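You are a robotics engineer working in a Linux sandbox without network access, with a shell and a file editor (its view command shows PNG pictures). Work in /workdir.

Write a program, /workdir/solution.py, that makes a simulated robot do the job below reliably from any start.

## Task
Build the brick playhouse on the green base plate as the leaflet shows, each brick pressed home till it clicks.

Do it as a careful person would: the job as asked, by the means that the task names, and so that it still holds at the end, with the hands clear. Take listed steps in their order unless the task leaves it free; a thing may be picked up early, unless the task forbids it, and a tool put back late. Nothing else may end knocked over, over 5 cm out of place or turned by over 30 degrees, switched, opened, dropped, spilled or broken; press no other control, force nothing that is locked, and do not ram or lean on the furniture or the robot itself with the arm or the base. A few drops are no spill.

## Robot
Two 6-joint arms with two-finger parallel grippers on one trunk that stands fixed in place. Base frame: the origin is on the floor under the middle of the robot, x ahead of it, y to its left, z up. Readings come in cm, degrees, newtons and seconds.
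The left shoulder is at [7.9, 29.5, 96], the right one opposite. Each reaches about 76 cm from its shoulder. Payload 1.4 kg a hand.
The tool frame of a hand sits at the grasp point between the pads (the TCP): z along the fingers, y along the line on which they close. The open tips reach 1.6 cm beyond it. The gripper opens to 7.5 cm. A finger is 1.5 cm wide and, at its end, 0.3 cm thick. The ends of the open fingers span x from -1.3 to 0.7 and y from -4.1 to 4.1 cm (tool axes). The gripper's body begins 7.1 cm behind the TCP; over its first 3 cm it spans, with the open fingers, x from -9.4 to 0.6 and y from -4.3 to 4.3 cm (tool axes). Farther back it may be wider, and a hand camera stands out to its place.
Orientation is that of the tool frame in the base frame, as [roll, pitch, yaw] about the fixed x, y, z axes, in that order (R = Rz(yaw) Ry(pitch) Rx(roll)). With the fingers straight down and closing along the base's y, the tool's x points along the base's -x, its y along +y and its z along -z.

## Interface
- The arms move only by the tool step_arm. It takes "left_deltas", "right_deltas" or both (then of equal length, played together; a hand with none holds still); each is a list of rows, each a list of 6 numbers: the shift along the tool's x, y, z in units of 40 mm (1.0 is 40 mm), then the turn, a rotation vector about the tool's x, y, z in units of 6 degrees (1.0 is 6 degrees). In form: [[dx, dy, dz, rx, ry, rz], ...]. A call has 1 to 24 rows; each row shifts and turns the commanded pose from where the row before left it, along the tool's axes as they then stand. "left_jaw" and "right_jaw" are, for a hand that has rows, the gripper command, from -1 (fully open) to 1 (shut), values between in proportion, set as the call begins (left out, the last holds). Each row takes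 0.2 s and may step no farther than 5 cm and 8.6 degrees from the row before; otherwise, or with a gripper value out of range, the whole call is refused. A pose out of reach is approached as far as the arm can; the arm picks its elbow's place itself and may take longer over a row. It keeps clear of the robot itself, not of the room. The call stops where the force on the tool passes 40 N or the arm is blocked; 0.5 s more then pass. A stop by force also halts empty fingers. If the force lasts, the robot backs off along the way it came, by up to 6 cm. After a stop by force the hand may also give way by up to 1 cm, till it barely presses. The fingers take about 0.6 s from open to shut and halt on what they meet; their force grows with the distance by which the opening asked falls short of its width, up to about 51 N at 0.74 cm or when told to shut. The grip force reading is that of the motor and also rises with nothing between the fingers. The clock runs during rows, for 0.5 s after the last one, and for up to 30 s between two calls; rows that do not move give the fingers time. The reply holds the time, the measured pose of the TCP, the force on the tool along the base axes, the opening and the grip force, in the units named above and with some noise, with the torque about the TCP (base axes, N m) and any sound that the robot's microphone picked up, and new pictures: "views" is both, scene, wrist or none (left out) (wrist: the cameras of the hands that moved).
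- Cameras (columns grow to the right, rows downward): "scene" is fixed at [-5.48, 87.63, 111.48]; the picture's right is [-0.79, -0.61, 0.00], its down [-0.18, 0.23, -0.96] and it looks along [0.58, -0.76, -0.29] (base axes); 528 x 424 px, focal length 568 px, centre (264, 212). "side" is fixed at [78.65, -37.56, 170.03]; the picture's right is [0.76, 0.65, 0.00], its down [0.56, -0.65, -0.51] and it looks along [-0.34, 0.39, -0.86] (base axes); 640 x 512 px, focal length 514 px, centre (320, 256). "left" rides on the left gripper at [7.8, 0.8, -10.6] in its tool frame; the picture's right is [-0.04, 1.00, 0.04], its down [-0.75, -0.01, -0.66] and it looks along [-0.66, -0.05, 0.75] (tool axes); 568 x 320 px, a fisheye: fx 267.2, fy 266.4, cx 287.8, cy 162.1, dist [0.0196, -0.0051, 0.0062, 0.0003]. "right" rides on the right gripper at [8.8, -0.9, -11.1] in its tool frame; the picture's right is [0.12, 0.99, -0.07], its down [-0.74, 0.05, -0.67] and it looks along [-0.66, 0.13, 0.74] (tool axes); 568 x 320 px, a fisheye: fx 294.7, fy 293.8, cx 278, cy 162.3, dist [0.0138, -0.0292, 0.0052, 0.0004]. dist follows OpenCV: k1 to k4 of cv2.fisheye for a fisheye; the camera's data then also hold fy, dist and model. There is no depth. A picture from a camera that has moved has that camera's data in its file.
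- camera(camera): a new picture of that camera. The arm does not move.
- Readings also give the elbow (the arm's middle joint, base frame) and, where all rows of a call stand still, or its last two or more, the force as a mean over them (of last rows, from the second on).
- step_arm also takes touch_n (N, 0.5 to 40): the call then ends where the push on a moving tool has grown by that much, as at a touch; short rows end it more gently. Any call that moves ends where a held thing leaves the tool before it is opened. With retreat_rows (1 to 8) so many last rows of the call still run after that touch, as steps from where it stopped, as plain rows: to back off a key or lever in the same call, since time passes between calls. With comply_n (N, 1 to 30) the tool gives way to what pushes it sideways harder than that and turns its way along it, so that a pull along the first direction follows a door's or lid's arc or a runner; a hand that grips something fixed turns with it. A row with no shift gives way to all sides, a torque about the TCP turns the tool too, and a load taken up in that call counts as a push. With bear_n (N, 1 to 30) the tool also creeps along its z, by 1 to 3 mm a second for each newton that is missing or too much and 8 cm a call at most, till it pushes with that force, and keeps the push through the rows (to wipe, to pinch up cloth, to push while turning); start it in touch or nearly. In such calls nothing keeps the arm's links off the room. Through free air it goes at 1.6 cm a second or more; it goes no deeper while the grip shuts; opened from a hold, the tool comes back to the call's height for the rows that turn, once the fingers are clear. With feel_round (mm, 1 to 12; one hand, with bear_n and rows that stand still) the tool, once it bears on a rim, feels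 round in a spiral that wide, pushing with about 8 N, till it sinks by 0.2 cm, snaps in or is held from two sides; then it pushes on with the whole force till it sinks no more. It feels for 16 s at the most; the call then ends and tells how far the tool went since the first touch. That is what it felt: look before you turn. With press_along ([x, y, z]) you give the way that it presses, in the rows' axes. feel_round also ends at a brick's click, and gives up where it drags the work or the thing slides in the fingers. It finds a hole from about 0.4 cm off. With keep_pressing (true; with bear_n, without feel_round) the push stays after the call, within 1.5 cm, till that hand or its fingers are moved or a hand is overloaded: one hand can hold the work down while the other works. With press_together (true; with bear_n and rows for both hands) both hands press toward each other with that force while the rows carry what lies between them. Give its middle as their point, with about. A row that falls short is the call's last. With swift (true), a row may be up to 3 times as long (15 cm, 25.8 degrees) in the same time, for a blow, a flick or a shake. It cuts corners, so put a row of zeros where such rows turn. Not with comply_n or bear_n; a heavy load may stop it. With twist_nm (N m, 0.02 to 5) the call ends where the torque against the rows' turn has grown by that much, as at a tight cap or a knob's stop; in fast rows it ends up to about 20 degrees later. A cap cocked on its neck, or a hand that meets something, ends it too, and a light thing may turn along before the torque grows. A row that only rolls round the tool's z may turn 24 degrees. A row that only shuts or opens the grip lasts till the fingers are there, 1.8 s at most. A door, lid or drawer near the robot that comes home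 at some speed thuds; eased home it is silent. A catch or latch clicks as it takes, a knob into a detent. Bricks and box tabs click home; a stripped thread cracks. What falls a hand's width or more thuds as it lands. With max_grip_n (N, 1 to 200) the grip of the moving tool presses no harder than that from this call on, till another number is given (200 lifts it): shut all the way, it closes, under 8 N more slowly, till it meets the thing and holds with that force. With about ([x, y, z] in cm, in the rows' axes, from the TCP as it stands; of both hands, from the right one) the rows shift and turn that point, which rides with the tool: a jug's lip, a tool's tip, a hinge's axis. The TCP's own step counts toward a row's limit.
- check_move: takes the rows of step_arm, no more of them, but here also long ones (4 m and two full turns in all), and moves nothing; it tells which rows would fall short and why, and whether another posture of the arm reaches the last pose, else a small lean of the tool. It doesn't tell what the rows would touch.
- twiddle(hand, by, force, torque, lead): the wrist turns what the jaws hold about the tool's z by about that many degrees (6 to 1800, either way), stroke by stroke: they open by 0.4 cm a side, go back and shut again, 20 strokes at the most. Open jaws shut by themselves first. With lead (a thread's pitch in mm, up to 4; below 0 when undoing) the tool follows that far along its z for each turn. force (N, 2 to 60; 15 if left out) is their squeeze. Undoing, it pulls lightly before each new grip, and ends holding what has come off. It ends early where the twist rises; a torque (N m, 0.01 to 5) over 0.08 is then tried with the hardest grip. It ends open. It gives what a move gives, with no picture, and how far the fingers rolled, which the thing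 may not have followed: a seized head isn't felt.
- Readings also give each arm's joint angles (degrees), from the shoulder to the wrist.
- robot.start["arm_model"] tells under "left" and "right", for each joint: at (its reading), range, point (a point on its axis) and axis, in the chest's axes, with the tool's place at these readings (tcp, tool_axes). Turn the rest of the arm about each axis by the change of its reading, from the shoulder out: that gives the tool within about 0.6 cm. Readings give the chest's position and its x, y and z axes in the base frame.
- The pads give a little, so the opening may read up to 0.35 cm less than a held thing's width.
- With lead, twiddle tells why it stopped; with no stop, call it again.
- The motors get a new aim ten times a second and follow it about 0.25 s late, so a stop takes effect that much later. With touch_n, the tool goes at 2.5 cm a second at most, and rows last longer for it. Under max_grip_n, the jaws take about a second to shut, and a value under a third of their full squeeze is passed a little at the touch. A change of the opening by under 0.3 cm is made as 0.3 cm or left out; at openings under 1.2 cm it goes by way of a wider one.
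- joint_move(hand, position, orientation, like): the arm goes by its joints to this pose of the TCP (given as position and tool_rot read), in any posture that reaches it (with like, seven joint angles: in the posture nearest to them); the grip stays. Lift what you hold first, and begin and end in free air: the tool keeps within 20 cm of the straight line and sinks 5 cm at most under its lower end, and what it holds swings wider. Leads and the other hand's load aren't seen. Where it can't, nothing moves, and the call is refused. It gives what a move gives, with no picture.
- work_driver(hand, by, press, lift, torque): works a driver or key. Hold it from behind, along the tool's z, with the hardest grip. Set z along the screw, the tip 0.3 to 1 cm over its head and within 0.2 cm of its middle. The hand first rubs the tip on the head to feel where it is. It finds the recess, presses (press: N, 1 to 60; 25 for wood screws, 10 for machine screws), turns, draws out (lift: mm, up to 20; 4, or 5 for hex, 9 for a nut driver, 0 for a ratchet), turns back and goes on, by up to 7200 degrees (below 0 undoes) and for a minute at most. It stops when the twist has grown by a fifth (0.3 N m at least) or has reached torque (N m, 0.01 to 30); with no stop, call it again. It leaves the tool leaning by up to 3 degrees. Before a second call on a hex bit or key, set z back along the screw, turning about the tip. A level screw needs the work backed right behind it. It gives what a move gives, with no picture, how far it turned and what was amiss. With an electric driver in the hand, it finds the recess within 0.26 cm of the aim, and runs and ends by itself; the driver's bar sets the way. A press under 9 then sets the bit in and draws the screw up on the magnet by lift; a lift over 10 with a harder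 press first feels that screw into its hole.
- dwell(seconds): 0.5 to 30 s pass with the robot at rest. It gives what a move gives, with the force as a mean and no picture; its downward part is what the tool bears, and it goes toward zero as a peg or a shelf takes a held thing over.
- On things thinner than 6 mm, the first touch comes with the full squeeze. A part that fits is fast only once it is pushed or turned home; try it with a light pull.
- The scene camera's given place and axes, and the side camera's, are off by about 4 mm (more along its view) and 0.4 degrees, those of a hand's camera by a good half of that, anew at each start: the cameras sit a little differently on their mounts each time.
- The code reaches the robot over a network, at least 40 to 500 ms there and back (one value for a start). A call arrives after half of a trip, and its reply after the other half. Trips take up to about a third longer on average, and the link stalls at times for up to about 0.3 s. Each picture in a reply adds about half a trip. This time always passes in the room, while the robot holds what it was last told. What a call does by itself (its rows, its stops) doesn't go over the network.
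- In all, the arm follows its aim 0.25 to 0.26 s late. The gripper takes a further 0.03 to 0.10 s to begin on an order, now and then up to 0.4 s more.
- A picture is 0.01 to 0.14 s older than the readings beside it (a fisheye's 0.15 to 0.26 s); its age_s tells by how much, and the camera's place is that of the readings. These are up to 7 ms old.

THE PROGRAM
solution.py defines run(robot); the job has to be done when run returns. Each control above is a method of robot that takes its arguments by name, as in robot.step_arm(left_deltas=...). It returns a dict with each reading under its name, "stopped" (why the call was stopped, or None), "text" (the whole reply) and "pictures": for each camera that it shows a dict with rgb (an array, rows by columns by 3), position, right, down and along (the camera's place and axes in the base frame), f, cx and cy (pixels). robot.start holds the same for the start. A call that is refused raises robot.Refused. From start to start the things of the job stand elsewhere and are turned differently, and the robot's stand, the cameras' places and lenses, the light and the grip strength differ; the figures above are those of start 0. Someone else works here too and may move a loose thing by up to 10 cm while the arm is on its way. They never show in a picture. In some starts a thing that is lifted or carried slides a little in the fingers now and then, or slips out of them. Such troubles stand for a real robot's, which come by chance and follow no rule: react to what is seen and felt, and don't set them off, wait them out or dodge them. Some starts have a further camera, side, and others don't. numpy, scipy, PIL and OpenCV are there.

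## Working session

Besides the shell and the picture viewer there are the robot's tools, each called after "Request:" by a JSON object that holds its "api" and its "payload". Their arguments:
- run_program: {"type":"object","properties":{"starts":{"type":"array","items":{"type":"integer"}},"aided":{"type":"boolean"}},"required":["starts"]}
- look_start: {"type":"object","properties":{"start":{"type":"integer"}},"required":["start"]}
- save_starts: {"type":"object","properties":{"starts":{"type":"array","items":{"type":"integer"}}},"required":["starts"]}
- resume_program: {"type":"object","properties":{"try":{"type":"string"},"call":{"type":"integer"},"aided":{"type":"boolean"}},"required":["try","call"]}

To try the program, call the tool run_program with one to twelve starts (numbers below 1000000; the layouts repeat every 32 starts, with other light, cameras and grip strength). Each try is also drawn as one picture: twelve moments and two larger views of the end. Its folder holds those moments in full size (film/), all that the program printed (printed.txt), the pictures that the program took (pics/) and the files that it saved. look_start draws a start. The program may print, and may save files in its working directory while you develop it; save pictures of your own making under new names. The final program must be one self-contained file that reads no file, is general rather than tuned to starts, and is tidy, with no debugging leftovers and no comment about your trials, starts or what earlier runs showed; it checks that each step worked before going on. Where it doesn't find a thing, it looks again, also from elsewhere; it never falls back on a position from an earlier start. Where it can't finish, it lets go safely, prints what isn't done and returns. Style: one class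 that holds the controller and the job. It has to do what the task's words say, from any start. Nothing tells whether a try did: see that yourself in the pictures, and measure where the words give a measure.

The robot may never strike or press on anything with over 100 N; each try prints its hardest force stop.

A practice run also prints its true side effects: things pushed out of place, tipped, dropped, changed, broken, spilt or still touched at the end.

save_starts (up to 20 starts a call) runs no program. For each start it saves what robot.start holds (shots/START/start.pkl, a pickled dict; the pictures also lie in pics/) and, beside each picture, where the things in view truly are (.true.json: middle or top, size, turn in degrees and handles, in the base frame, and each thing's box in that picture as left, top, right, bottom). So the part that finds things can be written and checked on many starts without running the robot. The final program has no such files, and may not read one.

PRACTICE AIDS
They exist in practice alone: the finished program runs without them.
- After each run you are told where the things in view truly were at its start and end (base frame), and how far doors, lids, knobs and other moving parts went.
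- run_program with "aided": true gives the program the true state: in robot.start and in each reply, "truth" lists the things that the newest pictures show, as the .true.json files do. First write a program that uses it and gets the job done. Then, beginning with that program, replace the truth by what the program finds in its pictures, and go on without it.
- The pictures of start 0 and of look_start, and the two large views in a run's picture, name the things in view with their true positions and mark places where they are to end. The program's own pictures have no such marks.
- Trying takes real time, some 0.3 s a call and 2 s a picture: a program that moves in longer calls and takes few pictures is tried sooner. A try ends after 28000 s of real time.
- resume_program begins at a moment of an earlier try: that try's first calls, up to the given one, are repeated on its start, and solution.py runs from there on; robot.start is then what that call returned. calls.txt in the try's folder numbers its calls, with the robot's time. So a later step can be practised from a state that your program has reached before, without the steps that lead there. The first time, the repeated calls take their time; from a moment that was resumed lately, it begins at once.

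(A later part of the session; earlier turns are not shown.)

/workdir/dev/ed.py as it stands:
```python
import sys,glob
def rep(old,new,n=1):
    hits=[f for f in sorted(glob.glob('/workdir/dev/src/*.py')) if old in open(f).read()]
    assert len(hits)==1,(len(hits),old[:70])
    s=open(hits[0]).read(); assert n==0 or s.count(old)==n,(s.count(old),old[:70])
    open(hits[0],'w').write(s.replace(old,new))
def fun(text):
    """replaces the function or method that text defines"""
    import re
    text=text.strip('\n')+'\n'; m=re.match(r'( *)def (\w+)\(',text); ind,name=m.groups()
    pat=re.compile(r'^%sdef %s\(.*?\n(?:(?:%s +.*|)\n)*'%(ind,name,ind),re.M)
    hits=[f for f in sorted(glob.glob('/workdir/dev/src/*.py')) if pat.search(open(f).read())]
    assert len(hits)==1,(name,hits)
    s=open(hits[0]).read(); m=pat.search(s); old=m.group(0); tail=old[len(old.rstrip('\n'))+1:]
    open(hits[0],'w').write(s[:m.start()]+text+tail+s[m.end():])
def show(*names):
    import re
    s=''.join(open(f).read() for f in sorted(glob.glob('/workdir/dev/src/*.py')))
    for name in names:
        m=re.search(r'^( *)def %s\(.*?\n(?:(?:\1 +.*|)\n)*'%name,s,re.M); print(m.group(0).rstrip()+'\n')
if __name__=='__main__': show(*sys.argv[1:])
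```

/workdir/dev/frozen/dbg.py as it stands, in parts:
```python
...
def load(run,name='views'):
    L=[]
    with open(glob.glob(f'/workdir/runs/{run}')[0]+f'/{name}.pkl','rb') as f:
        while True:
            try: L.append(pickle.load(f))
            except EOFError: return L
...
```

View /workdir/v/a.png

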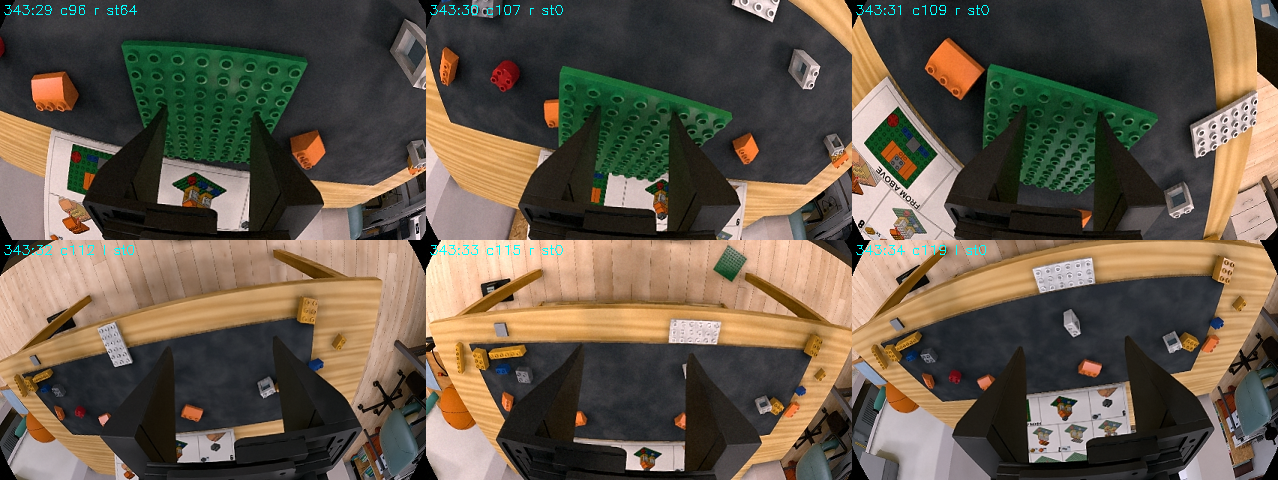

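```bash
cd /workdir/dev && python - <<'E'
from dbg import *
H=[]
for d in sorted(glob.glob('/workdir/runs/03[3-8]*')):
    run=d.split('/')[-1]
    try: C=load(run,'calls')
    except Exception: continue
    for p,c in zip(C,C[1:]):
        g=c['k'].get('gap'); h=c['hand']
        if g is not None and g>p['reply'][h+'_finger_gap']+.3: H.append((round(g-c['reply'][h+'_finger_gap'],2),run,c['n'],round(g,2),p['reply'][h+'_finger_gap'],len(c['aims']),c['k'].get('pause'),p['k']))
H.sort(key=lambda h:h[0]); print(len(H),np.percentile([h[0] for h in H],[0,1,10,50,90,99])); [print(*h) for h in H if h[0]>.08]
E
cd ..; ./hops 038_start342:9 038_start348:9 038_start351:9 038_start351:10 | cut -c1-900; for s in 342 348; do sed -n '/=== 9 /,/=== 10 /p' runs/038_start$s/log.txt | cut -c1-130 | awk 'NR<12 || !/seat|held sc/ {print; if (/trying|grip/) k=9; next} k-->0'; done
```

```text
1972 [-0.27 -0.04  0.    0.03  0.05  0.06]
0.09 038_start347 58 6.06 5.64 0 2 {}
0.1 033_start268 124 3.4 3.07 0 2 {'stride': 1}
0.1 038_start350 260 3.4 3.08 0 2 {'stride': 1}
0.11 036_start311 244 3.4 3.07 0 2 {'stride': 1}
0.11 038_start351 172 3.4 3.08 0 2 {'stride': 1}
0.12 033_start263 245 3.4 3.1 0 2 {'stride': 1}
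0.12 036_start323 147 3.4 3.08 0 2 {'stride': 1}
0.12 038_start348 178 3.4 3.05 0 2 {'stride': 1}
0.19 036_start316 62 6.04 5.62 0 2 {}
0.19 038_start343 104 5.19 4.77 0 2 {}
1.08 038_start343 108 6.08 5.0 8 None {'pause': 1, 'views': 'wrist'}
2.5 038_start343 106 7.5 5.0 11 None {'stride': 1.2}
038_start342:9 96] === 9 white window pic< 162 : -28,-20/173r-3.5 -19,-16/103 -15,-13/22 -17,2/22 -6,4/24 -6,4/24 5,7/26 4,8/27 -2,5/28 -3,5/28 -2,1/28 -3,2/28 10,-6/30 10,-6/31 -3,3/31 -4,4/31 -6,2/32 -9,3/33 12,11/34 6,-3/31 4,-2/30 2,1/31 0,2/31 3,-1/31 2,-1/30 -10,-4/30 0,2/31 0,2/31 4,1/32 3,1/32 -5,-5/32 -8,-6/28 13,-1/32 14,-21/30 10,-10/28 9,-10/30 10,-10/28 -8,-12/28 -3,-10/28 6,-8/27 6,-7/27 5,-10/27 -10,-10/28 0,-1/28 1,-2/28 12,4/28 11,4/28 2,11/28 -5,4/28 -5,4/28 -3,20/245 7,11/31 20,1/31 5,-2/32 4,-3/30 1,-1/17 click pop click
038_start348:9 00] === 9 white window pic< 159 : 6,37/215 -28,2/36 -7,-8/36r-2.1 11,-11/38 -8,-4/38 -7,-4/39 3,-8/42 3,-7/42 0,-2/42 -2,-2/42 0,8/42 -1,8/42 -5,-2/43 -6,-2/41 4,7/42 4,8/40 0,-14/41 0,10/40 0,9/40 -5,2/40 -4,2/41 4,13/42 -3,1/42 -4,1/41 0,-1/40 0,-1/38 7,1/38 7,1/37 4,-8/37 6,-9/37 10,-11/38 7,-1/37 4,4/37 -12,0/37 -5,6/38 -5,7/38 6,0/40 6,0/41 6,-2/41 7,-3/44 -1,-4/45 -2,-3/44 -6,-6/43 -8,-6/44 -1,-2/43 0,-3/44 -8,-1/44 -7,0/43 17,10/44 -2,6/42 -1,6/42 -1,9/40 -2,10/38 -13,-1/209r1.5 2,0/20 click
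038_start351:9 90] === 9 white window pic< 109 : -99,7/160 -6,-35/35 13,-15/34 -3,-5/33 -14,-5/38 -8,13/38r-1.9 -11,1/38 7,-3/38 -1,-2/39 -23,6/38 8,-6/39 4,-5/38 3,-5/41 -4,2/39 -5,1/41 -7,1/39 15,-1/1r1.3 click
038_start351:10 3] === 10 white window pic< 140 : -45,0/249 -23,2/-5r-2.3 -54,-24/18 -25,-16/19 -8,-12/21 -1,-10/23 -1,-6/26 17,-5/28 -17,6/24 -1,8/25 -1,7/27 -10,11/26 -14,0/26 -1,-8/26 0,-8/28 21,15/28 -14,-8/26 3,-9/26 4,-9/27 -1,-4/28 -4,0/30 1,-1/28 -4,4/28 -11,-1/12 9,2/-12 click
[347|96] === 9 white window t 780.6 cpu 51 min 27.6
[352|98] pick white window [45.4  14.9  76.16] lean 0 sc 0.80
[358|99]   grip left sc 0.93 slant 11 miss [-0.06 -0.01  0.07] {'left': -0.36, 'right': -0.26}
[361|100]   held sc 0.75 [-0.21  0.35  0.22 -0.02  2.68  0.01] gap 3.17
[364|101]   held sc 0.75 [-0.22  0.01  0.04 -0.01 -4.18  0.01] gap 3.13
[364|101]   seat [ 0.01 -0.18  1.73] aside [-0.28 -0.2 ] rot [-0.3 -3.5  0.4] Fz 0.0
[367|102]   held sc 0.78 [ 0.01 -0.01 -0.01 -0.    0.01  0.  ] gap 3.13
[367|102]   seat [-0.04 -0.14  1.03] aside [-0.19 -0.16] rot [ 0.1 -0.2  0.2] Fz -0.2
[369|103]   held sc 0.75 [ 0.   -0.    0.02 -0.    0.01  0.  ] gap 3.1
[369|103]   seat [ 0.23 -0.16  0.22] aside [-0.15 -0.13] rot [ 0.7 -0.4 -0.4] Fz 4.0
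[370|104]   held sc 0.75 [ 0.    0.01 -0.   -0.    0.    0.  ] gap 3.1
[370|104]   seat [ 0.27 -0.02  0.22] aside [-0.17  0.02] rot [ 0.2 -0.4 -0.4] Fz 4.8
[371|105]   held sc 0.75 [ 0.01  0.01 -0.01 -0.   -0.    0.  ] gap 3.1
[371|105]   seat [0.15 0.01 0.24] aside [-0.06  0.04] rot [ 0.2 -0.2 -0.2] Fz 2.0
[372|106]   held sc 0.75 [ 0.01  0.   -0.01 -0.    0.    0.  ] gap 3.1
[372|106]   seat [0.14 0.02 0.24] aside [-0.06  0.04] rot [ 0.1 -0.2  0.1] Fz 5.0
[373|107]   held sc 0.75 [ 0.01  0.   -0.01 -0.    0.    0.  ] gap 3.1
[373|107]   seat [0.01 0.07 0.26] aside [0.05 0.07] rot [-0.   0.2 -0.1] Fz 1.7
[374|108]   held sc 0.75 [ 0.01  0.   -0.01 -0.   -0.    0.  ] gap 3.1
[374|108]   seat [0.02 0.07 0.27] aside [0.04 0.08] rot [0.  0.2 0.3] Fz 4.5
[418|150]   engaged False [] slant 10
[420|152]   STICKS False
step 5: the white window does not go onto its studs; trying again
[420|152]   put down [41.26 -8.79 74.47] lean 0 tip 0
[422|153]   held sc 0.75 [ 0.13  0.03 -0.16 -0.01  0.37  0.  ] gap 3.1
[426|153] pick white window [41.26 -8.79 76.39] lean 0 sc 0.80
[435|155]   grip right sc 0.92 slant 0 miss [-0.04  0.05  0.06] {'left': -0.36, 'right': -0.26}
[438|156]   held sc 0.84 [-0.08  0.19  0.15  0.    0.52 -0.  ] gap 3.1
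[440|157]   held sc 0.81 [-0.02 -0.    0.01  0.   -0.11  0.  ] gap 3.1
[440|157]   seat [-0.09  0.2   2.45] aside [-0.03  0.2 ] rot [-0.3 -0.1  0.1] Fz -0.5
[442|158]   held sc 0.75 [-0.01 -0.    0.01  0.   -0.04 -0.  ] gap 3.1
[442|158]   seat [-0.04  0.11  0.31] aside [0.07 0.11] rot [ 0.2  0.1 -0.2] Fz 3.1
[443|159]   held sc 0.75 [-0.01 -0.    0.   -0.   -0.05  0.  ] gap 3.06
[443|159]   seat [-0.18  0.04  0.31] aside [0.2  0.01] rot [ 0.2  0.3 -0.3] Fz 5.0
[444|160]   held sc 0.75 [ 0.01 -0.   -0.01 -0.   -0.04 -0.  ] gap 3.06
[444|160]   seat [-0.05 -0.02  0.32] aside [ 0.05 -0.02] rot [-0.  0. -0.] Fz 5.5
[447|162]      heard click
[447|162]   engaged True ['click'] slant 0
[449|162]      heard pop
[451|164]   off 0.11 [ 0.05 -0.02  0.03] right slant 4
[454|164]      heard click
[456|165]   due 0 HOME ['click', 'pop', 'click'] 1
[456|165] === 10 white window t 1150.4 cpu 67 min 48.9
[362|100] === 9 white window t 736.4 cpu 47 min 26.2
[362|100] pick white window [37.82 29.51 76.53] lean 1 sc 0.79
[369|101]   grip left sc 0.79 slant 12 miss [ 0.12 -0.11  0.09] {'left': -0.2, 'right': -0.19}
[372|102]   held sc 0.75 [ 0.07 -0.15  0.05  0.    0.62 -0.  ] gap 3.08
[374|103]   held sc 0.75 [ 0.01  0.02  0.01 -0.   -0.01  0.  ] gap 3.08
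[374|103]   seat [-0.27  0.4   2.15] aside [0.06 0.37] rot [-0.  -0.6  0. ] Fz -0.2
[378|104]   held sc 0.75 [ 0.02 -0.01 -0.02 -0.   -0.04 -0.  ] gap 3.08
[378|104]   seat [0.26 0.01 0.36] aside [-0.28  0.02] rot [-0.1 -0.4 -0.2] Fz 4.8
[379|105]   held sc 0.75 [-0.12  0.    0.02  0.   -1.97 -0.01] gap 3.08
[379|105]   seat [ 0.04 -0.08  0.36] aside [-0.07 -0.08] rot [ 0.2 -2.1 -0.2] Fz 3.3
[380|106]   held sc 0.75 [ 0.    0.   -0.    0.   -0.01 -0.  ] gap 3.08
[380|106]   seat [-0.16 -0.1   0.38] aside [ 0.11 -0.11] rot [-0.1 -0.5  0.2] Fz 6.1
[381|107]   held sc 0.75 [ 0.01  0.   -0.01  0.   -0.01 -0.  ] gap 3.08
[381|107]   seat [ 0.04 -0.04  0.38] aside [-0.08 -0.04] rot [-0.1 -0.6  0.1] Fz 2.8
[382|108]   held sc 0.75 [ 0.02 -0.01 -0.03 -0.   -0.02 -0.  ] gap 3.08
[382|108]   seat [ 0.01 -0.04  0.39] aside [-0.07 -0.04] rot [ 0.3 -0.6 -0. ] Fz 4.1
[383|109]   held sc 0.75 [ 0.02 -0.   -0.02 -0.   -0.03 -0.  ] gap 3.08
[383|109]   seat [-0.11 -0.07  0.42] aside [ 0.03 -0.08] rot [ 0.1 -0.1 -0.1] Fz 3.5
[384|110]   held sc 0.75 [-0.    0.   -0.    0.   -0.01 -0.  ] gap 3.08
[384|110]   seat [-0.11 -0.06  0.42] aside [ 0.03 -0.07] rot [ 0.3 -0.6  0.2] Fz 3.8
[430|155]   engaged False [] slant 9
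[432|157]   STICKS False
step 5: the white window does not go onto its studs; trying again
[434|158]   held sc 0.75 [ 0.11 -0.   -0.02  0.    1.56 -0.  ] gap 3.08
[434|158]   seat [-0.08  0.    2.09] aside [-0.13 -0.01] rot [-0.1  1.5  0. ] Fz 0.1
[439|159]   held sc 0.75 [-0.03  0.    0.02  0.   -0.02 -0.  ] gap 3.08
[439|159]   seat [ 0.09 -0.01  0.2 ] aside [0.02 0.  ] rot [-0.2 -0.3 -0. ] Fz 3.2
[440|159]      heard click
[440|159]   engaged True ['click'] slant 10
[444|160]   due 0 HOME ['click'] 0
[444|160] === 10 white window t 1040.7 cpu 66 min 43.3
```

```bash
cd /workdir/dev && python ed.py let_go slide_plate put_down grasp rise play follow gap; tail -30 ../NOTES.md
```

```text
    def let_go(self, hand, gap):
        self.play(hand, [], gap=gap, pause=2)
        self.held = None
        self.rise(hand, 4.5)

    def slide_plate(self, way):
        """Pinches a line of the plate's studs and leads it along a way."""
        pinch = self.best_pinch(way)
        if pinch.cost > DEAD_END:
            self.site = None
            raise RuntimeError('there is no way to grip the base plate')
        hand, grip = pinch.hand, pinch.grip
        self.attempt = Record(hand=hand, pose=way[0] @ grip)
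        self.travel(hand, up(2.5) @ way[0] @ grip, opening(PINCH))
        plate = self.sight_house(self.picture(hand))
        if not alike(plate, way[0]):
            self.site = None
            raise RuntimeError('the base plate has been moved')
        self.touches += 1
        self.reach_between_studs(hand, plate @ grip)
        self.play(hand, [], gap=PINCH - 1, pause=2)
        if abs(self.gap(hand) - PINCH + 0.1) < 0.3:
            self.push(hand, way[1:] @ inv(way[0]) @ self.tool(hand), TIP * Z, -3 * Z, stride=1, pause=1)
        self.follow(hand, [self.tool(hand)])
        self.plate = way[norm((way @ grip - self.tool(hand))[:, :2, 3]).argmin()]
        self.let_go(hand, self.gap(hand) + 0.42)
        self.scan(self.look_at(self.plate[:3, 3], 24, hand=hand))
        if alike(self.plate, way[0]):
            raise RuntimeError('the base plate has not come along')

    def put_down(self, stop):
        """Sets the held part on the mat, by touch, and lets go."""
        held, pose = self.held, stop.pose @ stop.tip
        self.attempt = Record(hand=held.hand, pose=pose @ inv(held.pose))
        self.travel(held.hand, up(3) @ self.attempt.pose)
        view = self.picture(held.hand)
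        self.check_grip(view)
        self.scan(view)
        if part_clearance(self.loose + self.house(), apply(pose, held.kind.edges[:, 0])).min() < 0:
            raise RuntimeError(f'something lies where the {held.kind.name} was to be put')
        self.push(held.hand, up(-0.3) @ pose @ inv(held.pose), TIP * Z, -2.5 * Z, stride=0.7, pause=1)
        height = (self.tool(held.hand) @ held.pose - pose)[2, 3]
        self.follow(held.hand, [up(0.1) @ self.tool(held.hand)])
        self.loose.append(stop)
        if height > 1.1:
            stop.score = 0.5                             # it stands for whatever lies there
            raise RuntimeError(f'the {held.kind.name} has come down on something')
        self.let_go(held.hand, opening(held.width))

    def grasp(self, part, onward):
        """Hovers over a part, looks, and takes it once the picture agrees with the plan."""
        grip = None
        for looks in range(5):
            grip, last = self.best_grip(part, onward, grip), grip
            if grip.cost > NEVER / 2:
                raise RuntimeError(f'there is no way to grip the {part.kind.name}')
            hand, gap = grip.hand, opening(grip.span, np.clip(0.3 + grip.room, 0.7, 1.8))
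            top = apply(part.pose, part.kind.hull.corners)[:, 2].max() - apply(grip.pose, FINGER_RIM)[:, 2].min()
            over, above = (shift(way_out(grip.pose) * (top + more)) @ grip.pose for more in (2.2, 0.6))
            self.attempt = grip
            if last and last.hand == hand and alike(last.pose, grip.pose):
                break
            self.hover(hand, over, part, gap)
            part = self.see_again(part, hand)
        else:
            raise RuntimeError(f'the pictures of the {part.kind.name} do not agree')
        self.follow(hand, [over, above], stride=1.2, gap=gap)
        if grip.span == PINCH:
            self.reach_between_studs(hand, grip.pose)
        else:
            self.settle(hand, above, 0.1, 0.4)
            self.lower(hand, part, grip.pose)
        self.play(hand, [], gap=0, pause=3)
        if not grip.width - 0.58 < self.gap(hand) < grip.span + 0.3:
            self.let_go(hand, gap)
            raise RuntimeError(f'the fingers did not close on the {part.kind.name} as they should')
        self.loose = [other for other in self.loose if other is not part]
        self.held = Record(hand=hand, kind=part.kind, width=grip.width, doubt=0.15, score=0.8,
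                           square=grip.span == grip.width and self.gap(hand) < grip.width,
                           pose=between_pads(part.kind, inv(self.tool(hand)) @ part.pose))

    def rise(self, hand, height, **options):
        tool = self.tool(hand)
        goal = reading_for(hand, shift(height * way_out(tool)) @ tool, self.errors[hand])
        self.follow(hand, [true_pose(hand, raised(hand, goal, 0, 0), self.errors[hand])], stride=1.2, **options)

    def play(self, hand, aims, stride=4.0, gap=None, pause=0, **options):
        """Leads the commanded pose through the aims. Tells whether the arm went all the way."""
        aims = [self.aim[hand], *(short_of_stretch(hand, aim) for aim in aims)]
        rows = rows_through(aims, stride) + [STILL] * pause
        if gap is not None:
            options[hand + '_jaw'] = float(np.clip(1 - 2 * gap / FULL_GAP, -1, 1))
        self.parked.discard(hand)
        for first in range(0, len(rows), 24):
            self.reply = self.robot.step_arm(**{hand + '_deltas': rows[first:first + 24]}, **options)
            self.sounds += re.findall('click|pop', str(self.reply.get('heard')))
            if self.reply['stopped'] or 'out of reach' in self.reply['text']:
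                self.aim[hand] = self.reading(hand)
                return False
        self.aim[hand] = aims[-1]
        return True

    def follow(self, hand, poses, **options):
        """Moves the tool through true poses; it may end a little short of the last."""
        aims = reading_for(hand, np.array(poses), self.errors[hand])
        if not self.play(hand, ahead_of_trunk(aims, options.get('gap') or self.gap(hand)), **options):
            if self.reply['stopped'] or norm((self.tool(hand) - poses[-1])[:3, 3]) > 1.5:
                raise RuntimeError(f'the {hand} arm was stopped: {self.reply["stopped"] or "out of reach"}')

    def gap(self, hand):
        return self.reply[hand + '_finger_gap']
```

```bash
cd /workdir/dev && grep -n "PINCH" src/*.py; python ed.py opening reach_between_studs leave_on_studs withdraw recover persist push; grep -n "let_go" src/*.py
```

```text
src/g_grips.py:6:PINCH = 3 * PITCH + 2 * STUD_RADIUS                          # the width of a line of four studs
src/g_grips.py:31:    found = [(pose, PINCH, 6) for pose in pinches_of(kind)]
src/g_grips.py:135:    return min(width + (0.36 if width == PINCH else more), FULL_GAP)
src/m_plan.py:85:            costs += NEVER * ((grips.widths == PINCH) & (skew != 0))
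src/n_hands.py:48:        if grip.span == PINCH:
src/p_site.py:83:        self.travel(hand, up(2.5) @ way[0] @ grip, opening(PINCH))
src/p_site.py:90:        self.play(hand, [], gap=PINCH - 1, pause=2)
src/p_site.py:91:        if abs(self.gap(hand) - PINCH + 0.1) < 0.3:
def opening(width, more=1.6):
    """The gap of fingers that are open round something; in a pinch they have to fit between the studs."""
    return min(width + (0.36 if width == PINCH else more), FULL_GAP)

    def reach_between_studs(self, hand, goal):
        self.settle(hand, up(0.9) @ goal, 0.07, 0.25)
        self.push(hand, self.leading(hand, goal), TIP * Z, np.outer((0, -3), Z), stride=0.4)

    def leave_on_studs(self):
        """Lets go of a brick on the house.

        Fingertips that open against the studs beside it would take the plate along, so they rise gripping neither.
        """
        hand, width = self.held.hand, self.held.width
        self.play(hand, [up(0.1) @ self.reading(hand)], stride=1)
        gaps = [gap for gap in width + np.array([1.6, 1.1])
                if part_clearance(self.house(), apply(self.tool(hand), hand_points(round(gap, 1)))).min() > 0.2]
        gap = max(gaps, default=width + (0.2 if self.held_low() else 0.7))
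        for tries, slack_gap in enumerate(width + np.array([0.035, 0, 0.07, -0.03, 0.1] * 2)):
            self.play(hand, [], gap=gap, pause=2)
            if self.gap(hand) > gap - (0.09 if gap < width + 0.3 else 0.15):
                self.held = None
                return self.rise(hand, 4.5)
            self.play(hand, [], gap=0, pause=1)
            self.play(hand, [], gap=slack_gap, pause=2)
            if not tries:
                self.rise(hand, 0.8)
            gap = width + 0.5
        raise LookupError('the fingertips are caught between the studs')

    def withdraw(self):
        """Takes the next step in getting both hands empty and clear of the work. Tells whether they are."""
        if self.held:
            self.put_by(self.plate)
        for hand in sorted(SIDE, key=lambda hand: hand != self.working):
            self.park(hand)
        return True

    def recover(self):
        """Notes where a step went wrong, draws the hand back, and makes sure of what it holds and of the plate."""
        hand, attempt, self.attempt, self.site = self.working, self.attempt, None, None
        self.failed += [attempt] * bool(attempt)
        if self.held and self.gap(hand) < self.held.width - 0.9:
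            self.held = None
            self.miss(self.tool(hand)[:3, 3])
        if attempt and self.clearance(apply(self.tool(hand), hand_points(round(self.gap(hand)), 2))).min() < 1:
            self.rise(hand, 3)
        if self.plate_lost:
            self.find_plate()

    def persist(self, name, step, *arguments):
        """Repeats a step till it tells that it is done, and puts things right where it goes wrong."""
        self.failed, self.cramped, troubled = [], [], False
        for _ in range(40):
            try:
                if troubled:
                    self.recover()
                troubled = False
                if step(*arguments):
                    return
            except (RuntimeError, ValueError, self.robot.Refused) as trouble:
                print(f'{name}: {trouble}; trying again')
                troubled = True
        raise LookupError(f'{name} could not be done')

    def push(self, hand, poses, point, forces, **options):
        """Has the tool, held at about each true pose, push with each force in turn at a point of its own."""
        readings = reading_for(hand, poses, self.errors[hand]).reshape(-1, 4, 4)
        return self.play(hand, [pushing_aim(hand, reading, point, force)
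                                for reading in readings for force in np.atleast_2d(forces)], **options)

src/n_hands.py:55:            self.let_go(hand, gap)
src/n_hands.py:102:    def let_go(self, hand, gap):
src/n_hands.py:165:        self.let_go(held.hand, opening(held.width))
src/p_site.py:95:        self.let_go(hand, self.gap(hand) + 0.42)
```

```bash
cd /workdir && ls runs | tail -14; dev/cl 038_start343 0 40 2>&1 | cut -c1-220
```

```text
037_start340
037_start341
038_start342
038_start343
038_start344
038_start345
038_start346
038_start347
038_start348
038_start349
038_start350
038_start351
038_start352
038_start369
1 l 8 [ 23.9  49.9 101. ] lag [ 0.1  0.1 -0. ] sl 0 gap 7.51 F [-1. -2. -1.] slack 1   
2 r 16 [ 24.1 -50.  100.9] lag [-0.1  0.   0.1] sl 0 gap 7.51 F [-0.  2. -2.] slack 1   
3 l 21 [29.9 12.  98.1] lag [ 0.1 -0.  -0.1] sl 0 gap 7.51 F [ 0. -0.  0.] slack 1 {'gap': 7.5}  
4 l 0 [29.9 12.  98.1] lag [ 0.1 -0.  -0.1] sl 0 gap 7.51 F [0. 0. 1.] slack 7   
5 l 22 [ 24.1  50.1 100.9] lag [-0.1 -0.1  0.1] sl 0 gap 7.51 F [-0.  1. -1.] slack 1   
6 r 21 [ 29.8 -12.1  98.2] lag [ 0.2  0.1 -0.2] sl 0 gap 7.51 F [ 0. -0.  1.] slack 2 {'gap': 7.5}  
7 r 0 [ 29.8 -12.1  98.2] lag [ 0.2  0.1 -0.2] sl 0 gap 7.51 F [ 1. -0.  1.] slack 7   
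8 r 11 [ 56.8 -13.3  88.3] lag [ 0.3 -0.2 -0.1] sl 20 gap 7.51 F [-3. -1. -0.] slack 8 {'gap': 7.5}  
9 r 0 [ 56.8 -13.3  88.3] lag [ 0.3 -0.2 -0.1] sl 20 gap 7.51 F [-3. -1. -1.] slack 13   
10 r 11 [ 59.3 -12.   86.3] lag [-0.   0.1  0.1] sl 21 gap 7.51 F [-4. -2. -1.] slack 15 {'gap': 7.5}  
11 r 0 [ 59.3 -12.1  86.3] lag [-0.   0.1  0.1] sl 21 gap 7.51 F [ 1. -0.  0.] slack 22   
12 r 12 [ 58.1 -11.4  87. ] lag [ 0.  -0.1 -0. ] sl 21 gap 7.51 F [2. 0. 0.] slack 2 {'gap': 7.5}  
13 r 0 [ 58.1 -11.4  87. ] lag [ 0.1 -0.1  0. ] sl 21 gap 7.51 F [ 0.  0. -0.] slack 2   
14 r 12 [ 58.6 -11.   86. ] lag [ 0.1 -0.1  0.4] sl 21 gap 7.51 F [ 4.  0. -0.] slack 5 {'gap': 7.5}  
15 r 0 [ 58.6 -11.   86. ] lag [ 0.1 -0.1  0.4] sl 21 gap 7.51 F [3. 0. 0.] slack 26   
16 r 17 [ 24.2 -49.8 100.7] lag [-0.2 -0.1  0.3] sl 1 gap 7.51 F [ 1. -1.  1.] slack 2   
17 l 22 [53.4 -2.1 89.5] lag [ 0.  -0.  -0.2] sl 30 gap 7.51 F [-2.  2. -1.] slack 3 {'gap': 7.5}  
18 l 0 [53.4 -2.1 89.5] lag [ 0.  -0.  -0.2] sl 30 gap 7.51 F [-3.  2.  0.] slack 14   
19 l 16 [57.1 -7.  85.3] lag [ 0.1  0.1 -0.2] sl 27 gap 7.51 F [-8.  6. -2.] slack 11 {'gap': 7.5}  
20 l 0 [57.1 -7.  85.3] lag [ 0.1  0.1 -0.2] sl 27 gap 7.51 F [-2.  2. -0.] slack 11   
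22 l 31 [59.  -5.8 85.8] lag [ 0.1 -0.1  0.1] sl 27 gap 7.51 F [-4.  3. -0.] slack 3 {'gap': 7.5}  
23 l 0 [59.  -5.8 85.8] lag [ 0.  -0.1  0.1] sl 27 gap 7.51 F [-1.  1. -0.] slack 3   
24 l 2 [58.9 -4.9 88.2] lag [-0.1  0.3  0.3] sl 27 gap 7.51 F [ 4. -2.  0.] slack 7 {'gap': 7.5}  
25 l 0 [58.9 -4.9 88.2] lag [-0.1  0.3  0.3] sl 27 gap 7.51 F [ 2. -2. -0.] slack 7   
26 l 12 [54.2  0.1 90.7] lag [0.  0.2 0.3] sl 27 gap 7.51 F [ 0. -0. -0.] slack 5 {'gap': 7.5}  
27 l 0 [54.2  0.1 90.7] lag [0.  0.2 0.3] sl 27 gap 7.51 F [ 1. -1.  0.] slack 12   
28 l 8 [41.1  6.2 87.8] lag [-0.2  0.   0.2] sl 7 gap 7.51 F [ 2. -1.  1.] slack 16 {'gap': 7.5}  
29 l 0 [41.1  6.2 87.8] lag [-0.2  0.   0.2] sl 7 gap 7.51 F [ 2. -2.  1.] slack 25   
30 l 9 [42.7 26.6 88.5] lag [ 0.1  0.  -0. ] sl 12 gap 7.51 F [-2.  0.  0.] slack 2 {'gap': 7.5}  
31 l 0 [42.7 26.6 88.5] lag [ 0.1  0.  -0. ] sl 12 gap 7.51 F [-2.  0.  1.] slack 2   
32 l 6 [54.6 27.5 86.8] lag [-0.  -0.   0.3] sl 17 gap 7.51 F [-2.  0. -2.] slack 9 {'gap': 7.5}  
33 l 0 [54.6 27.5 86.8] lag [-0.  -0.   0.3] sl 17 gap 7.51 F [ 1. -1. -1.] slack 33   
34 l 14 [ 23.9  50.  100.8] lag [-0.   0.1  0.1] sl 2 gap 7.51 F [0. 0. 1.] slack -1   
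35 r 15 [ 45.3 -25.1  88.7] lag [ 0.1 -0.   0. ] sl 1 gap 7.51 F [-0.  1. -1.] slack 4 {'gap': 7.5}  
36 r 0 [ 45.3 -25.1  88.7] lag [ 0.1 -0.   0. ] sl 1 gap 7.51 F [-2. -0. -1.] slack 18   
37 r 9 [ 47.1 -47.6  88.9] lag [ 0.1  0.1 -0.2] sl 1 gap 7.51 F [-4.  1. -1.] slack 6 {'gap': 7.5}  
38 r 0 [ 47.1 -47.6  89. ] lag [ 0.1  0.1 -0.2] sl 1 gap 7.51 F [-3.  1. -0.] slack 6   
39 r 4 [ 58.5 -42.7  90.7] lag [-0.   0.2 -0.1] sl 21 gap 7.51 F [-2.  0. -1.] slack 4 {'gap': 7.5}  
40 r 0 [ 58.5 -42.7  90.7] lag [-0.   0.2 -0.1] sl 21 gap 7.51 F [-4. -0. -1.] slack 4   
```

```bash
cd /workdir && dev/cl 038_start343 40 80 2>&1 | cut -c1-200; head -30 runs/038_start343/log.txt | cut -c1-200
```

```text
40 r 0 [ 58.5 -42.7  90.7] lag [-0.   0.2 -0.1] sl 21 gap 7.51 F [-4. -0. -1.] slack 4   
41 r 7 [ 55.4 -58.4  81.7] lag [0.  0.  0.1] sl 31 gap 7.51 F [ 3. -2.  0.] slack 8 {'gap': 7.5}  
42 r 0 [ 55.4 -58.4  81.7] lag [0.  0.  0.1] sl 31 gap 7.51 F [ 2. -1. -1.] slack 32   
43 r 16 [ 68.  -59.8  87.5] lag [-0.   0.2 -0.4] sl 41 gap 7.51 F [-5.  2.  0.] slack 4 {'gap': 7.5}  
44 r 0 [ 68.  -59.8  87.5] lag [-0.   0.2 -0.4] sl 41 gap 7.51 F [-4.  2. -1.] slack 4   
46 r 16 [ 24.2 -49.9 101.2] lag [-0.2 -0.  -0.1] sl 1 gap 7.51 F [ 3. -3.  1.] slack 2   
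47 l 11 [62.7 42.8 85.7] lag [ 0.1 -0.1 -0.4] sl 27 gap 7.51 F [-2. -0.  0.] slack 3 {'gap': 7.5}  
48 l 0 [62.7 42.8 85.7] lag [ 0.1 -0.1 -0.4] sl 27 gap 7.51 F [-2. -0.  0.] slack 25   
49 l 11 [ 24.1  50.1 100.8] lag [-0.2 -0.   0.1] sl 2 gap 7.51 F [ 1.  1. -1.] slack -1   
50 r 15 [ 46.  -27.3  80.1] lag [0.  0.1 0. ] sl 2 gap 3.44 F [-0. -0. -0.] slack 4 {'gap': np.float64(3.4)}  
51 r 0 [ 46.  -27.3  80.1] lag [0.  0.1 0. ] sl 2 gap 3.44 F [-0. -1.  0.] slack 34   
52 r 2 [ 46.2 -27.4  78.6] lag [-0.1  0.  -0.1] sl 2 gap 3.44 F [ 3. -0.  1.] slack 34 {'gap': np.float64(3.4)}  
53 r 1 [ 46.  -27.5  76.4] lag [ 0.   0.2 -0.1] sl 2 gap 3.44 F [ 4.  1. -1.] slack 40   
54 r 0 [ 46.  -27.4  76.4] lag [ 0.   0.1 -0.1] sl 2 gap 1.48 F [-0.  1.  1.] slack 40 {'gap': 0}  
55 r 1 [ 45.8 -27.5  79.1] lag [0.2 0.1 0.3] sl 2 gap 1.48 F [ 0.  0. -2.] slack 35   
56 r 0 [ 45.8 -27.5  79.1] lag [0.2 0.1 0.4] sl 2 gap 1.44 F [ 1.  0. -0.] slack 35   
57 r 12 [ 46.1 -40.2  79.7] lag [ 0.1 -0.   0. ] sl 1 gap 1.44 F [-6.  1.  1.] slack 35   
58 r 0 [ 46.1 -40.2  79.8] lag [ 0.1  0.  -0. ] sl 1 gap 1.44 F [-2.  0.  0.] slack 35   
59 r 1 [ 46.  -40.3  76.3] lag [-0.2  0.  -0.6] sl 1 gap 1.44 F [ 1. -1.  3.] slack 41   
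60 r 1 [ 46.  -40.3  76.4] lag [-0.  0. -0.] sl 2 gap 1.44 F [-1. -0. -1.] slack 41   
61 r 0 [ 46.  -40.4  76.5] lag [-0.1  0.1 -0. ] sl 2 gap 3.15 F [-0.  0.  0.] slack 41 {'gap': np.float64(3.2)}  
62 r 1 [ 46.  -40.4  80.8] lag [0.1 0.1 0.2] sl 2 gap 3.15 F [-4.  1. -2.] slack 33   
63 r 11 [ 49.6 -15.2  80.7] lag [-0.1  0.  -0.1] sl 1 gap 4.96 F [-2. -0.  1.] slack 25 {'gap': np.float64(5.0)}  
64 r 0 [ 49.6 -15.2  80.7] lag [-0.1  0.  -0.1] sl 1 gap 4.96 F [-2. -1.  0.] slack 25   
65 r 2 [ 49.6 -15.2  79. ] lag [-0.2 -0.2 -0.5] sl 1 gap 4.96 F [-0. -0.  2.] slack 28 {'gap': np.float64(5.0)}  
66 r 1 [ 49.3 -15.5  78.3] lag [-0.  -0.  -0.1] sl 1 gap 4.96 F [2. 0. 0.] slack 31   
67 r 1 [ 49.3 -15.5  78.2] lag [0.1 0.1 0.2] sl 1 gap 4.96 F [ 0.  1. -0.] slack 31   
68 r 1 [ 49.4 -15.4  78.5] lag [0.1 0.  0.2] sl 1 gap 4.96 F [ 1.  1. -2.] slack 31   
69 r 1 [ 49.2 -15.5  75.8] lag [-0.4 -0.3 -1.7] sl 1 gap 4.96 F [4. 1. 5.] slack 36   
70 r 1 [ 49.2 -15.4  76.2] lag [0.3 0.  0.4] sl 1 gap 4.96 F [-1. -0. -2.] slack 34   
71 r 1 [ 49.6 -15.4  76.7] lag [0.  0.1 0.3] sl 2 gap 4.96 F [-6. -1.  0.] slack 34   
72 r 0 [ 49.7 -15.3  77. ] lag [-0.1 -0.   0. ] sl 2 gap 3.07 F [0. 1. 0.] slack 34 {'gap': 0}  
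73 r 1 [ 49.6 -15.3  79.6] lag [ 0.1 -0.   0.4] sl 2 gap 3.07 F [ 0.  0. -1.] slack 29   
74 r 0 [ 49.6 -15.3  79.6] lag [ 0.1 -0.   0.4] sl 2 gap 3.07 F [ 1.  1. -1.] slack 29   
75 r 8 [ 51.9 -37.   80. ] lag [ 0.   0.1 -0. ] sl 1 gap 3.07 F [-6.  2.  0.] slack 28   
76 r 0 [ 52.1 -37.   80.1] lag [-0.1  0.  -0.1] sl 1 gap 3.07 F [-2. -0. -0.] slack 28   
77 r 1 [ 51.8 -37.1  76.6] lag [-0.3  0.1 -0.8] sl 1 gap 3.07 F [-2. -0.  3.] slack 33   
78 r 1 [ 51.9 -37.1  76.8] lag [-0.1  0.  -0.1] sl 1 gap 3.07 F [-0.  1. -0.] slack 33   
79 r 0 [ 51.9 -37.1  76.8] lag [-0.1  0.  -0.1] sl 1 gap 4.77 F [ 0. -0. -0.] slack 33 {'gap': np.float64(4.8)}  
80 r 1 [ 51.8 -37.1  81. ] lag [ 0.1 -0.   0.3] sl 1 gap 4.77 F [-4.  1. -1.] slack 25   
[0|0] === 0 making room t 0.0 cpu 0 min 0.0
[2|0] === 0 looking round t 6.1 cpu 0 min 0.1
[48|20] survey {} [0.73 0.73 0.77 0.83] mat [15.97 42.  ]
[48|20] === 0 step 1 t 124.9 cpu 13 min 2.4
[48|20] site [63.52 -9.95] 18 -> [ 52.05 -22.46] 94 [237.73 665.66  42.29] 2
[48|20] pick yellow 1x6 brick [ 45.99 -27.31  74.76] lean 0 sc 0.86
[53|21]   grip right sc 0.89 slant 0 miss [-0.1  -0.13  0.01] {}
[56|22]   held sc 0.76 [-0.05 -0.2   0.01 -0.    0.09  0.03] gap 1.44
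[56|22]   put down [ 45.97 -40.5   74.19] lean 0 tip 0
[58|23]   held sc 0.79 [ 0.01 -0.01 -0.01 -0.01  0.07  0.04] gap 1.44
[62|23] pick dark grey 2x2 brick [ 49.38 -15.25  75.3 ] lean 1 sc 0.85
[71|24]   grip right sc 0.86 slant 0 miss [ 0.21 -0.04  0.28] {'right': 0.17}
[74|25]   held sc 0.75 [-0.1  -0.18 -0.24 -0.   -0.69  0.01] gap 3.07
[74|25]   put down [ 51.71 -37.03  74.19] lean 0 tip 0
[74|25]   vanished [('grey tile', array([ 41., -41.,  73.]))]
[76|26]   held sc 0.75 [-0.   -0.   -0.01 -0.    0.06  0.  ] gap 3.07
[80|26] pick blue 1x2 brick [49.2  -9.1  74.82] lean 0 sc 0.87
[85|27]   grip right sc 0.90 slant 0 miss [ 0.05 -0.01  0.14] {'right': 0.17}
[88|28]   held sc 0.79 [ 0.12 -0.18  0.05 -0.   -0.02 -0.  ] gap 3.07
[88|28]   put down [ 50.69 -43.13  74.16] lean 0 tip 0
[90|29]   held sc 0.80 [-0.    0.01 -0.02  0.   -0.12 -0.  ] gap 3.07
   !! stopped stopped in row 16 (right hand): the held thing left the tool; the commanded pose is now the measured one 
[107|31] slid [ 56.14 -17.81] 65
step 1: the base plate is not where it was; trying again
[114|33]      heard thud, thud, thud
Giving up, as the base plate is not to be seen. Not pressed home: yellow 1x2 brick (step 2), yellow 2x3 brick (step 2), yellow 2x3 brick (step 2), grey tile (step 3), blue 1x2 brick (step 3), blue 1x2
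[143|42] === 0 getting the hands clear t 341.1 cpu 26 min 7.8
[144|42] END built 0 t 346.2 cpu 26 MB 421
```

```bash
cd /workdir && dev/cl 038_start343 93 116 2>&1 | cut -c1-260; cd dev; python ed.py best_pinch pinches_of
```

```text
93 r 0 [ 50.8 -42.9  76.6] lag [ 0.  0. -0.] sl 1 gap 4.77 F [-0.  0.  0.] slack 25 {'gap': np.float64(4.8)}  
94 r 1 [ 50.7 -42.9  80.7] lag [ 0.1 -0.   0.4] sl 1 gap 4.77 F [-4.  1. -1.] slack 18   
95 r 11 [ 58.8 -11.1  79. ] lag [ 0.1 -0.1  0.1] sl 21 gap 6.07 F [6. 2. 0.] slack 11 {'gap': 6.08}  
96 r 0 [ 58.8 -11.1  78.9] lag [ 0.2 -0.1  0.1] sl 21 gap 6.07 F [2. 1. 0.] slack 13   
97 r 1 [ 59.2 -11.2  78.2] lag [-0.1 -0.1 -0.1] sl 21 gap 6.07 F [ 9.  4. -1.] slack 14   
98 r 1 [ 58.9 -11.4  77.4] lag [0.1 0.  0.3] sl 21 gap 6.07 F [ 2.  1. -0.] slack 15   
99 r 1 [ 59.  -11.3  77.5] lag [0.1 0.  0.4] sl 22 gap 6.07 F [ 2. -0. -1.] slack 15   
100 r 2 [ 59.  -11.3  77. ] lag [-0.9 -0.3 -1.2] sl 19 gap 6.07 F [6. 2. 3.] slack 15   
101 r 0 [ 58.9 -11.3  77. ] lag [-0.9 -0.3 -1.2] sl 19 gap 5.62 F [ 1. -0.  2.] slack 15 {'gap': 4.72}  
102 r 8 [ 54.8 -22.3  76.9] lag [-2.8 -4.5 -0.9] sl 18 gap 4.77 F [-1.  0. -1.] slack 24   stopped in row 16 (right hand): the held thing left the tool; the commanded pose is now the measured one
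103 r 1 [ 54.8 -22.3  76.9] lag [0. 0. 0.] sl 21 gap 4.77 F [-1.  0. -0.] slack 43   
104 r 0 [ 54.7 -22.3  76.9] lag [ 0.1 -0.   0. ] sl 21 gap 5.0 F [-0.  0. -1.] slack 43 {'gap': 5.19}  
105 r 1 [ 54.  -22.3  80.7] lag [0.6 0.1 0.7] sl 21 gap 5.0 F [-0. -0. -2.] slack 35   
106 r 11 [ 54.1 -18.3  85.6] lag [0.2 0.3 0.1] sl 11 gap 5.0 F [-3. -1. -0.] slack 18 {'gap': 7.5}  
107 r 0 [ 54.1 -18.3  85.6] lag [0.2 0.3 0.1] sl 11 gap 5.0 F [-3. -0. -2.] slack 18   
108 r 8 [ 55.7 -19.6  80.4] lag [-1.9  0.4 -1.5] sl 1 gap 5.0 F [-2. -3.  2.] slack 15 {'gap': 6.08}  
109 r 0 [ 55.6 -19.5  80.4] lag [-1.8  0.4 -1.5] sl 1 gap 5.0 F [ 2. -1.  2.] slack 15   
110 r 17 [ 24.3 -49.9 101.4] lag [-0.1 -0.1 -0.3] sl 1 gap 5.0 F [-0. -0. -1.] slack 2   
111 l 21 [30.2 12.4 97.7] lag [-0.  -0.2  0.2] sl 2 gap 7.51 F [-1.  2. -1.] slack -0 {'gap': 7.5}  
112 l 0 [30.2 12.4 97.7] lag [-0.  -0.2  0.2] sl 2 gap 7.51 F [-1.  1.  0.] slack 4   
113 l 21 [ 23.9  50.1 100.7] lag [-0.1  0.1  0.2] sl 2 gap 7.51 F [ 1. -0. -1.] slack -1   
114 r 21 [ 30.1 -11.7  98.3] lag [-0.1 -0.1 -0.2] sl 1 gap 7.51 F [1. 0. 1.] slack 2 {'gap': 7.5} thud, thud, thud 
115 r 0 [ 30.1 -11.7  98.3] lag [-0.1 -0.1 -0.2] sl 1 gap 7.51 F [1. 0. 1.] slack 8   
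116 r 21 [ 24.2 -50.  101.4] lag [ 0.  -0.  -0.3] sl 1 gap 7.51 F [ 1. -0. -1.] slack 2   
    def best_pinch(self, way):
        """The best hand and grip on the plate's studs for sliding it along a way, and their cost."""
        grips, stages, options = pinches_of(PLATE), np.array([way[0], up(3) @ way[0], way[4], way[-1]]), []
        for hand in SIDE:
            costs = self.costs(hand, stages[:, None] @ grips).sum(axis=0) / 2
            usable = costs < NEVER / 2
            room = part_clearance(self.loose, apply(way[::4, None] @ grips[usable], hand_points(6, 2)))
            costs[usable] += tightness(room.min(axis=(0, 2), initial=3) - 0.5)
            costs += norm(grips[:, :2, 3]) / 20
            options.append(Record(hand=hand, grip=grips[costs.argmin()], cost=costs.min()))
        return min(options, key=lambda option: option.cost)

def pinches_of(kind):
    """Tool poses, in the frame of a part that is too long for the fingers, that pinch a line of four of its studs."""
    poses = []
    for closing, pitch, stud in itertools.product((X, Y, -X, -Y), range(-30, 31, 10), kind.studs):
        middle, length = stud - STUD_HEIGHT * Z + np.abs(closing) * PITCH / 2, abs(kind.size @ closing)
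        if length > FULL_GAP and round(abs(middle @ closing) / PITCH) in (0, round(length / PITCH / 2) - 3):
            pose = tool_axes(closing, -Z) @ turn(Y, pitch) @ up(-TIP)
            lowest = apply(pose, FINGER_RIM)[:, 2].min()
            poses.append(shift(middle - lowest * Z + max(pitch / 40, -0.3) * np.cross(Z, closing)) @ pose)
    return np.array(poses)
```

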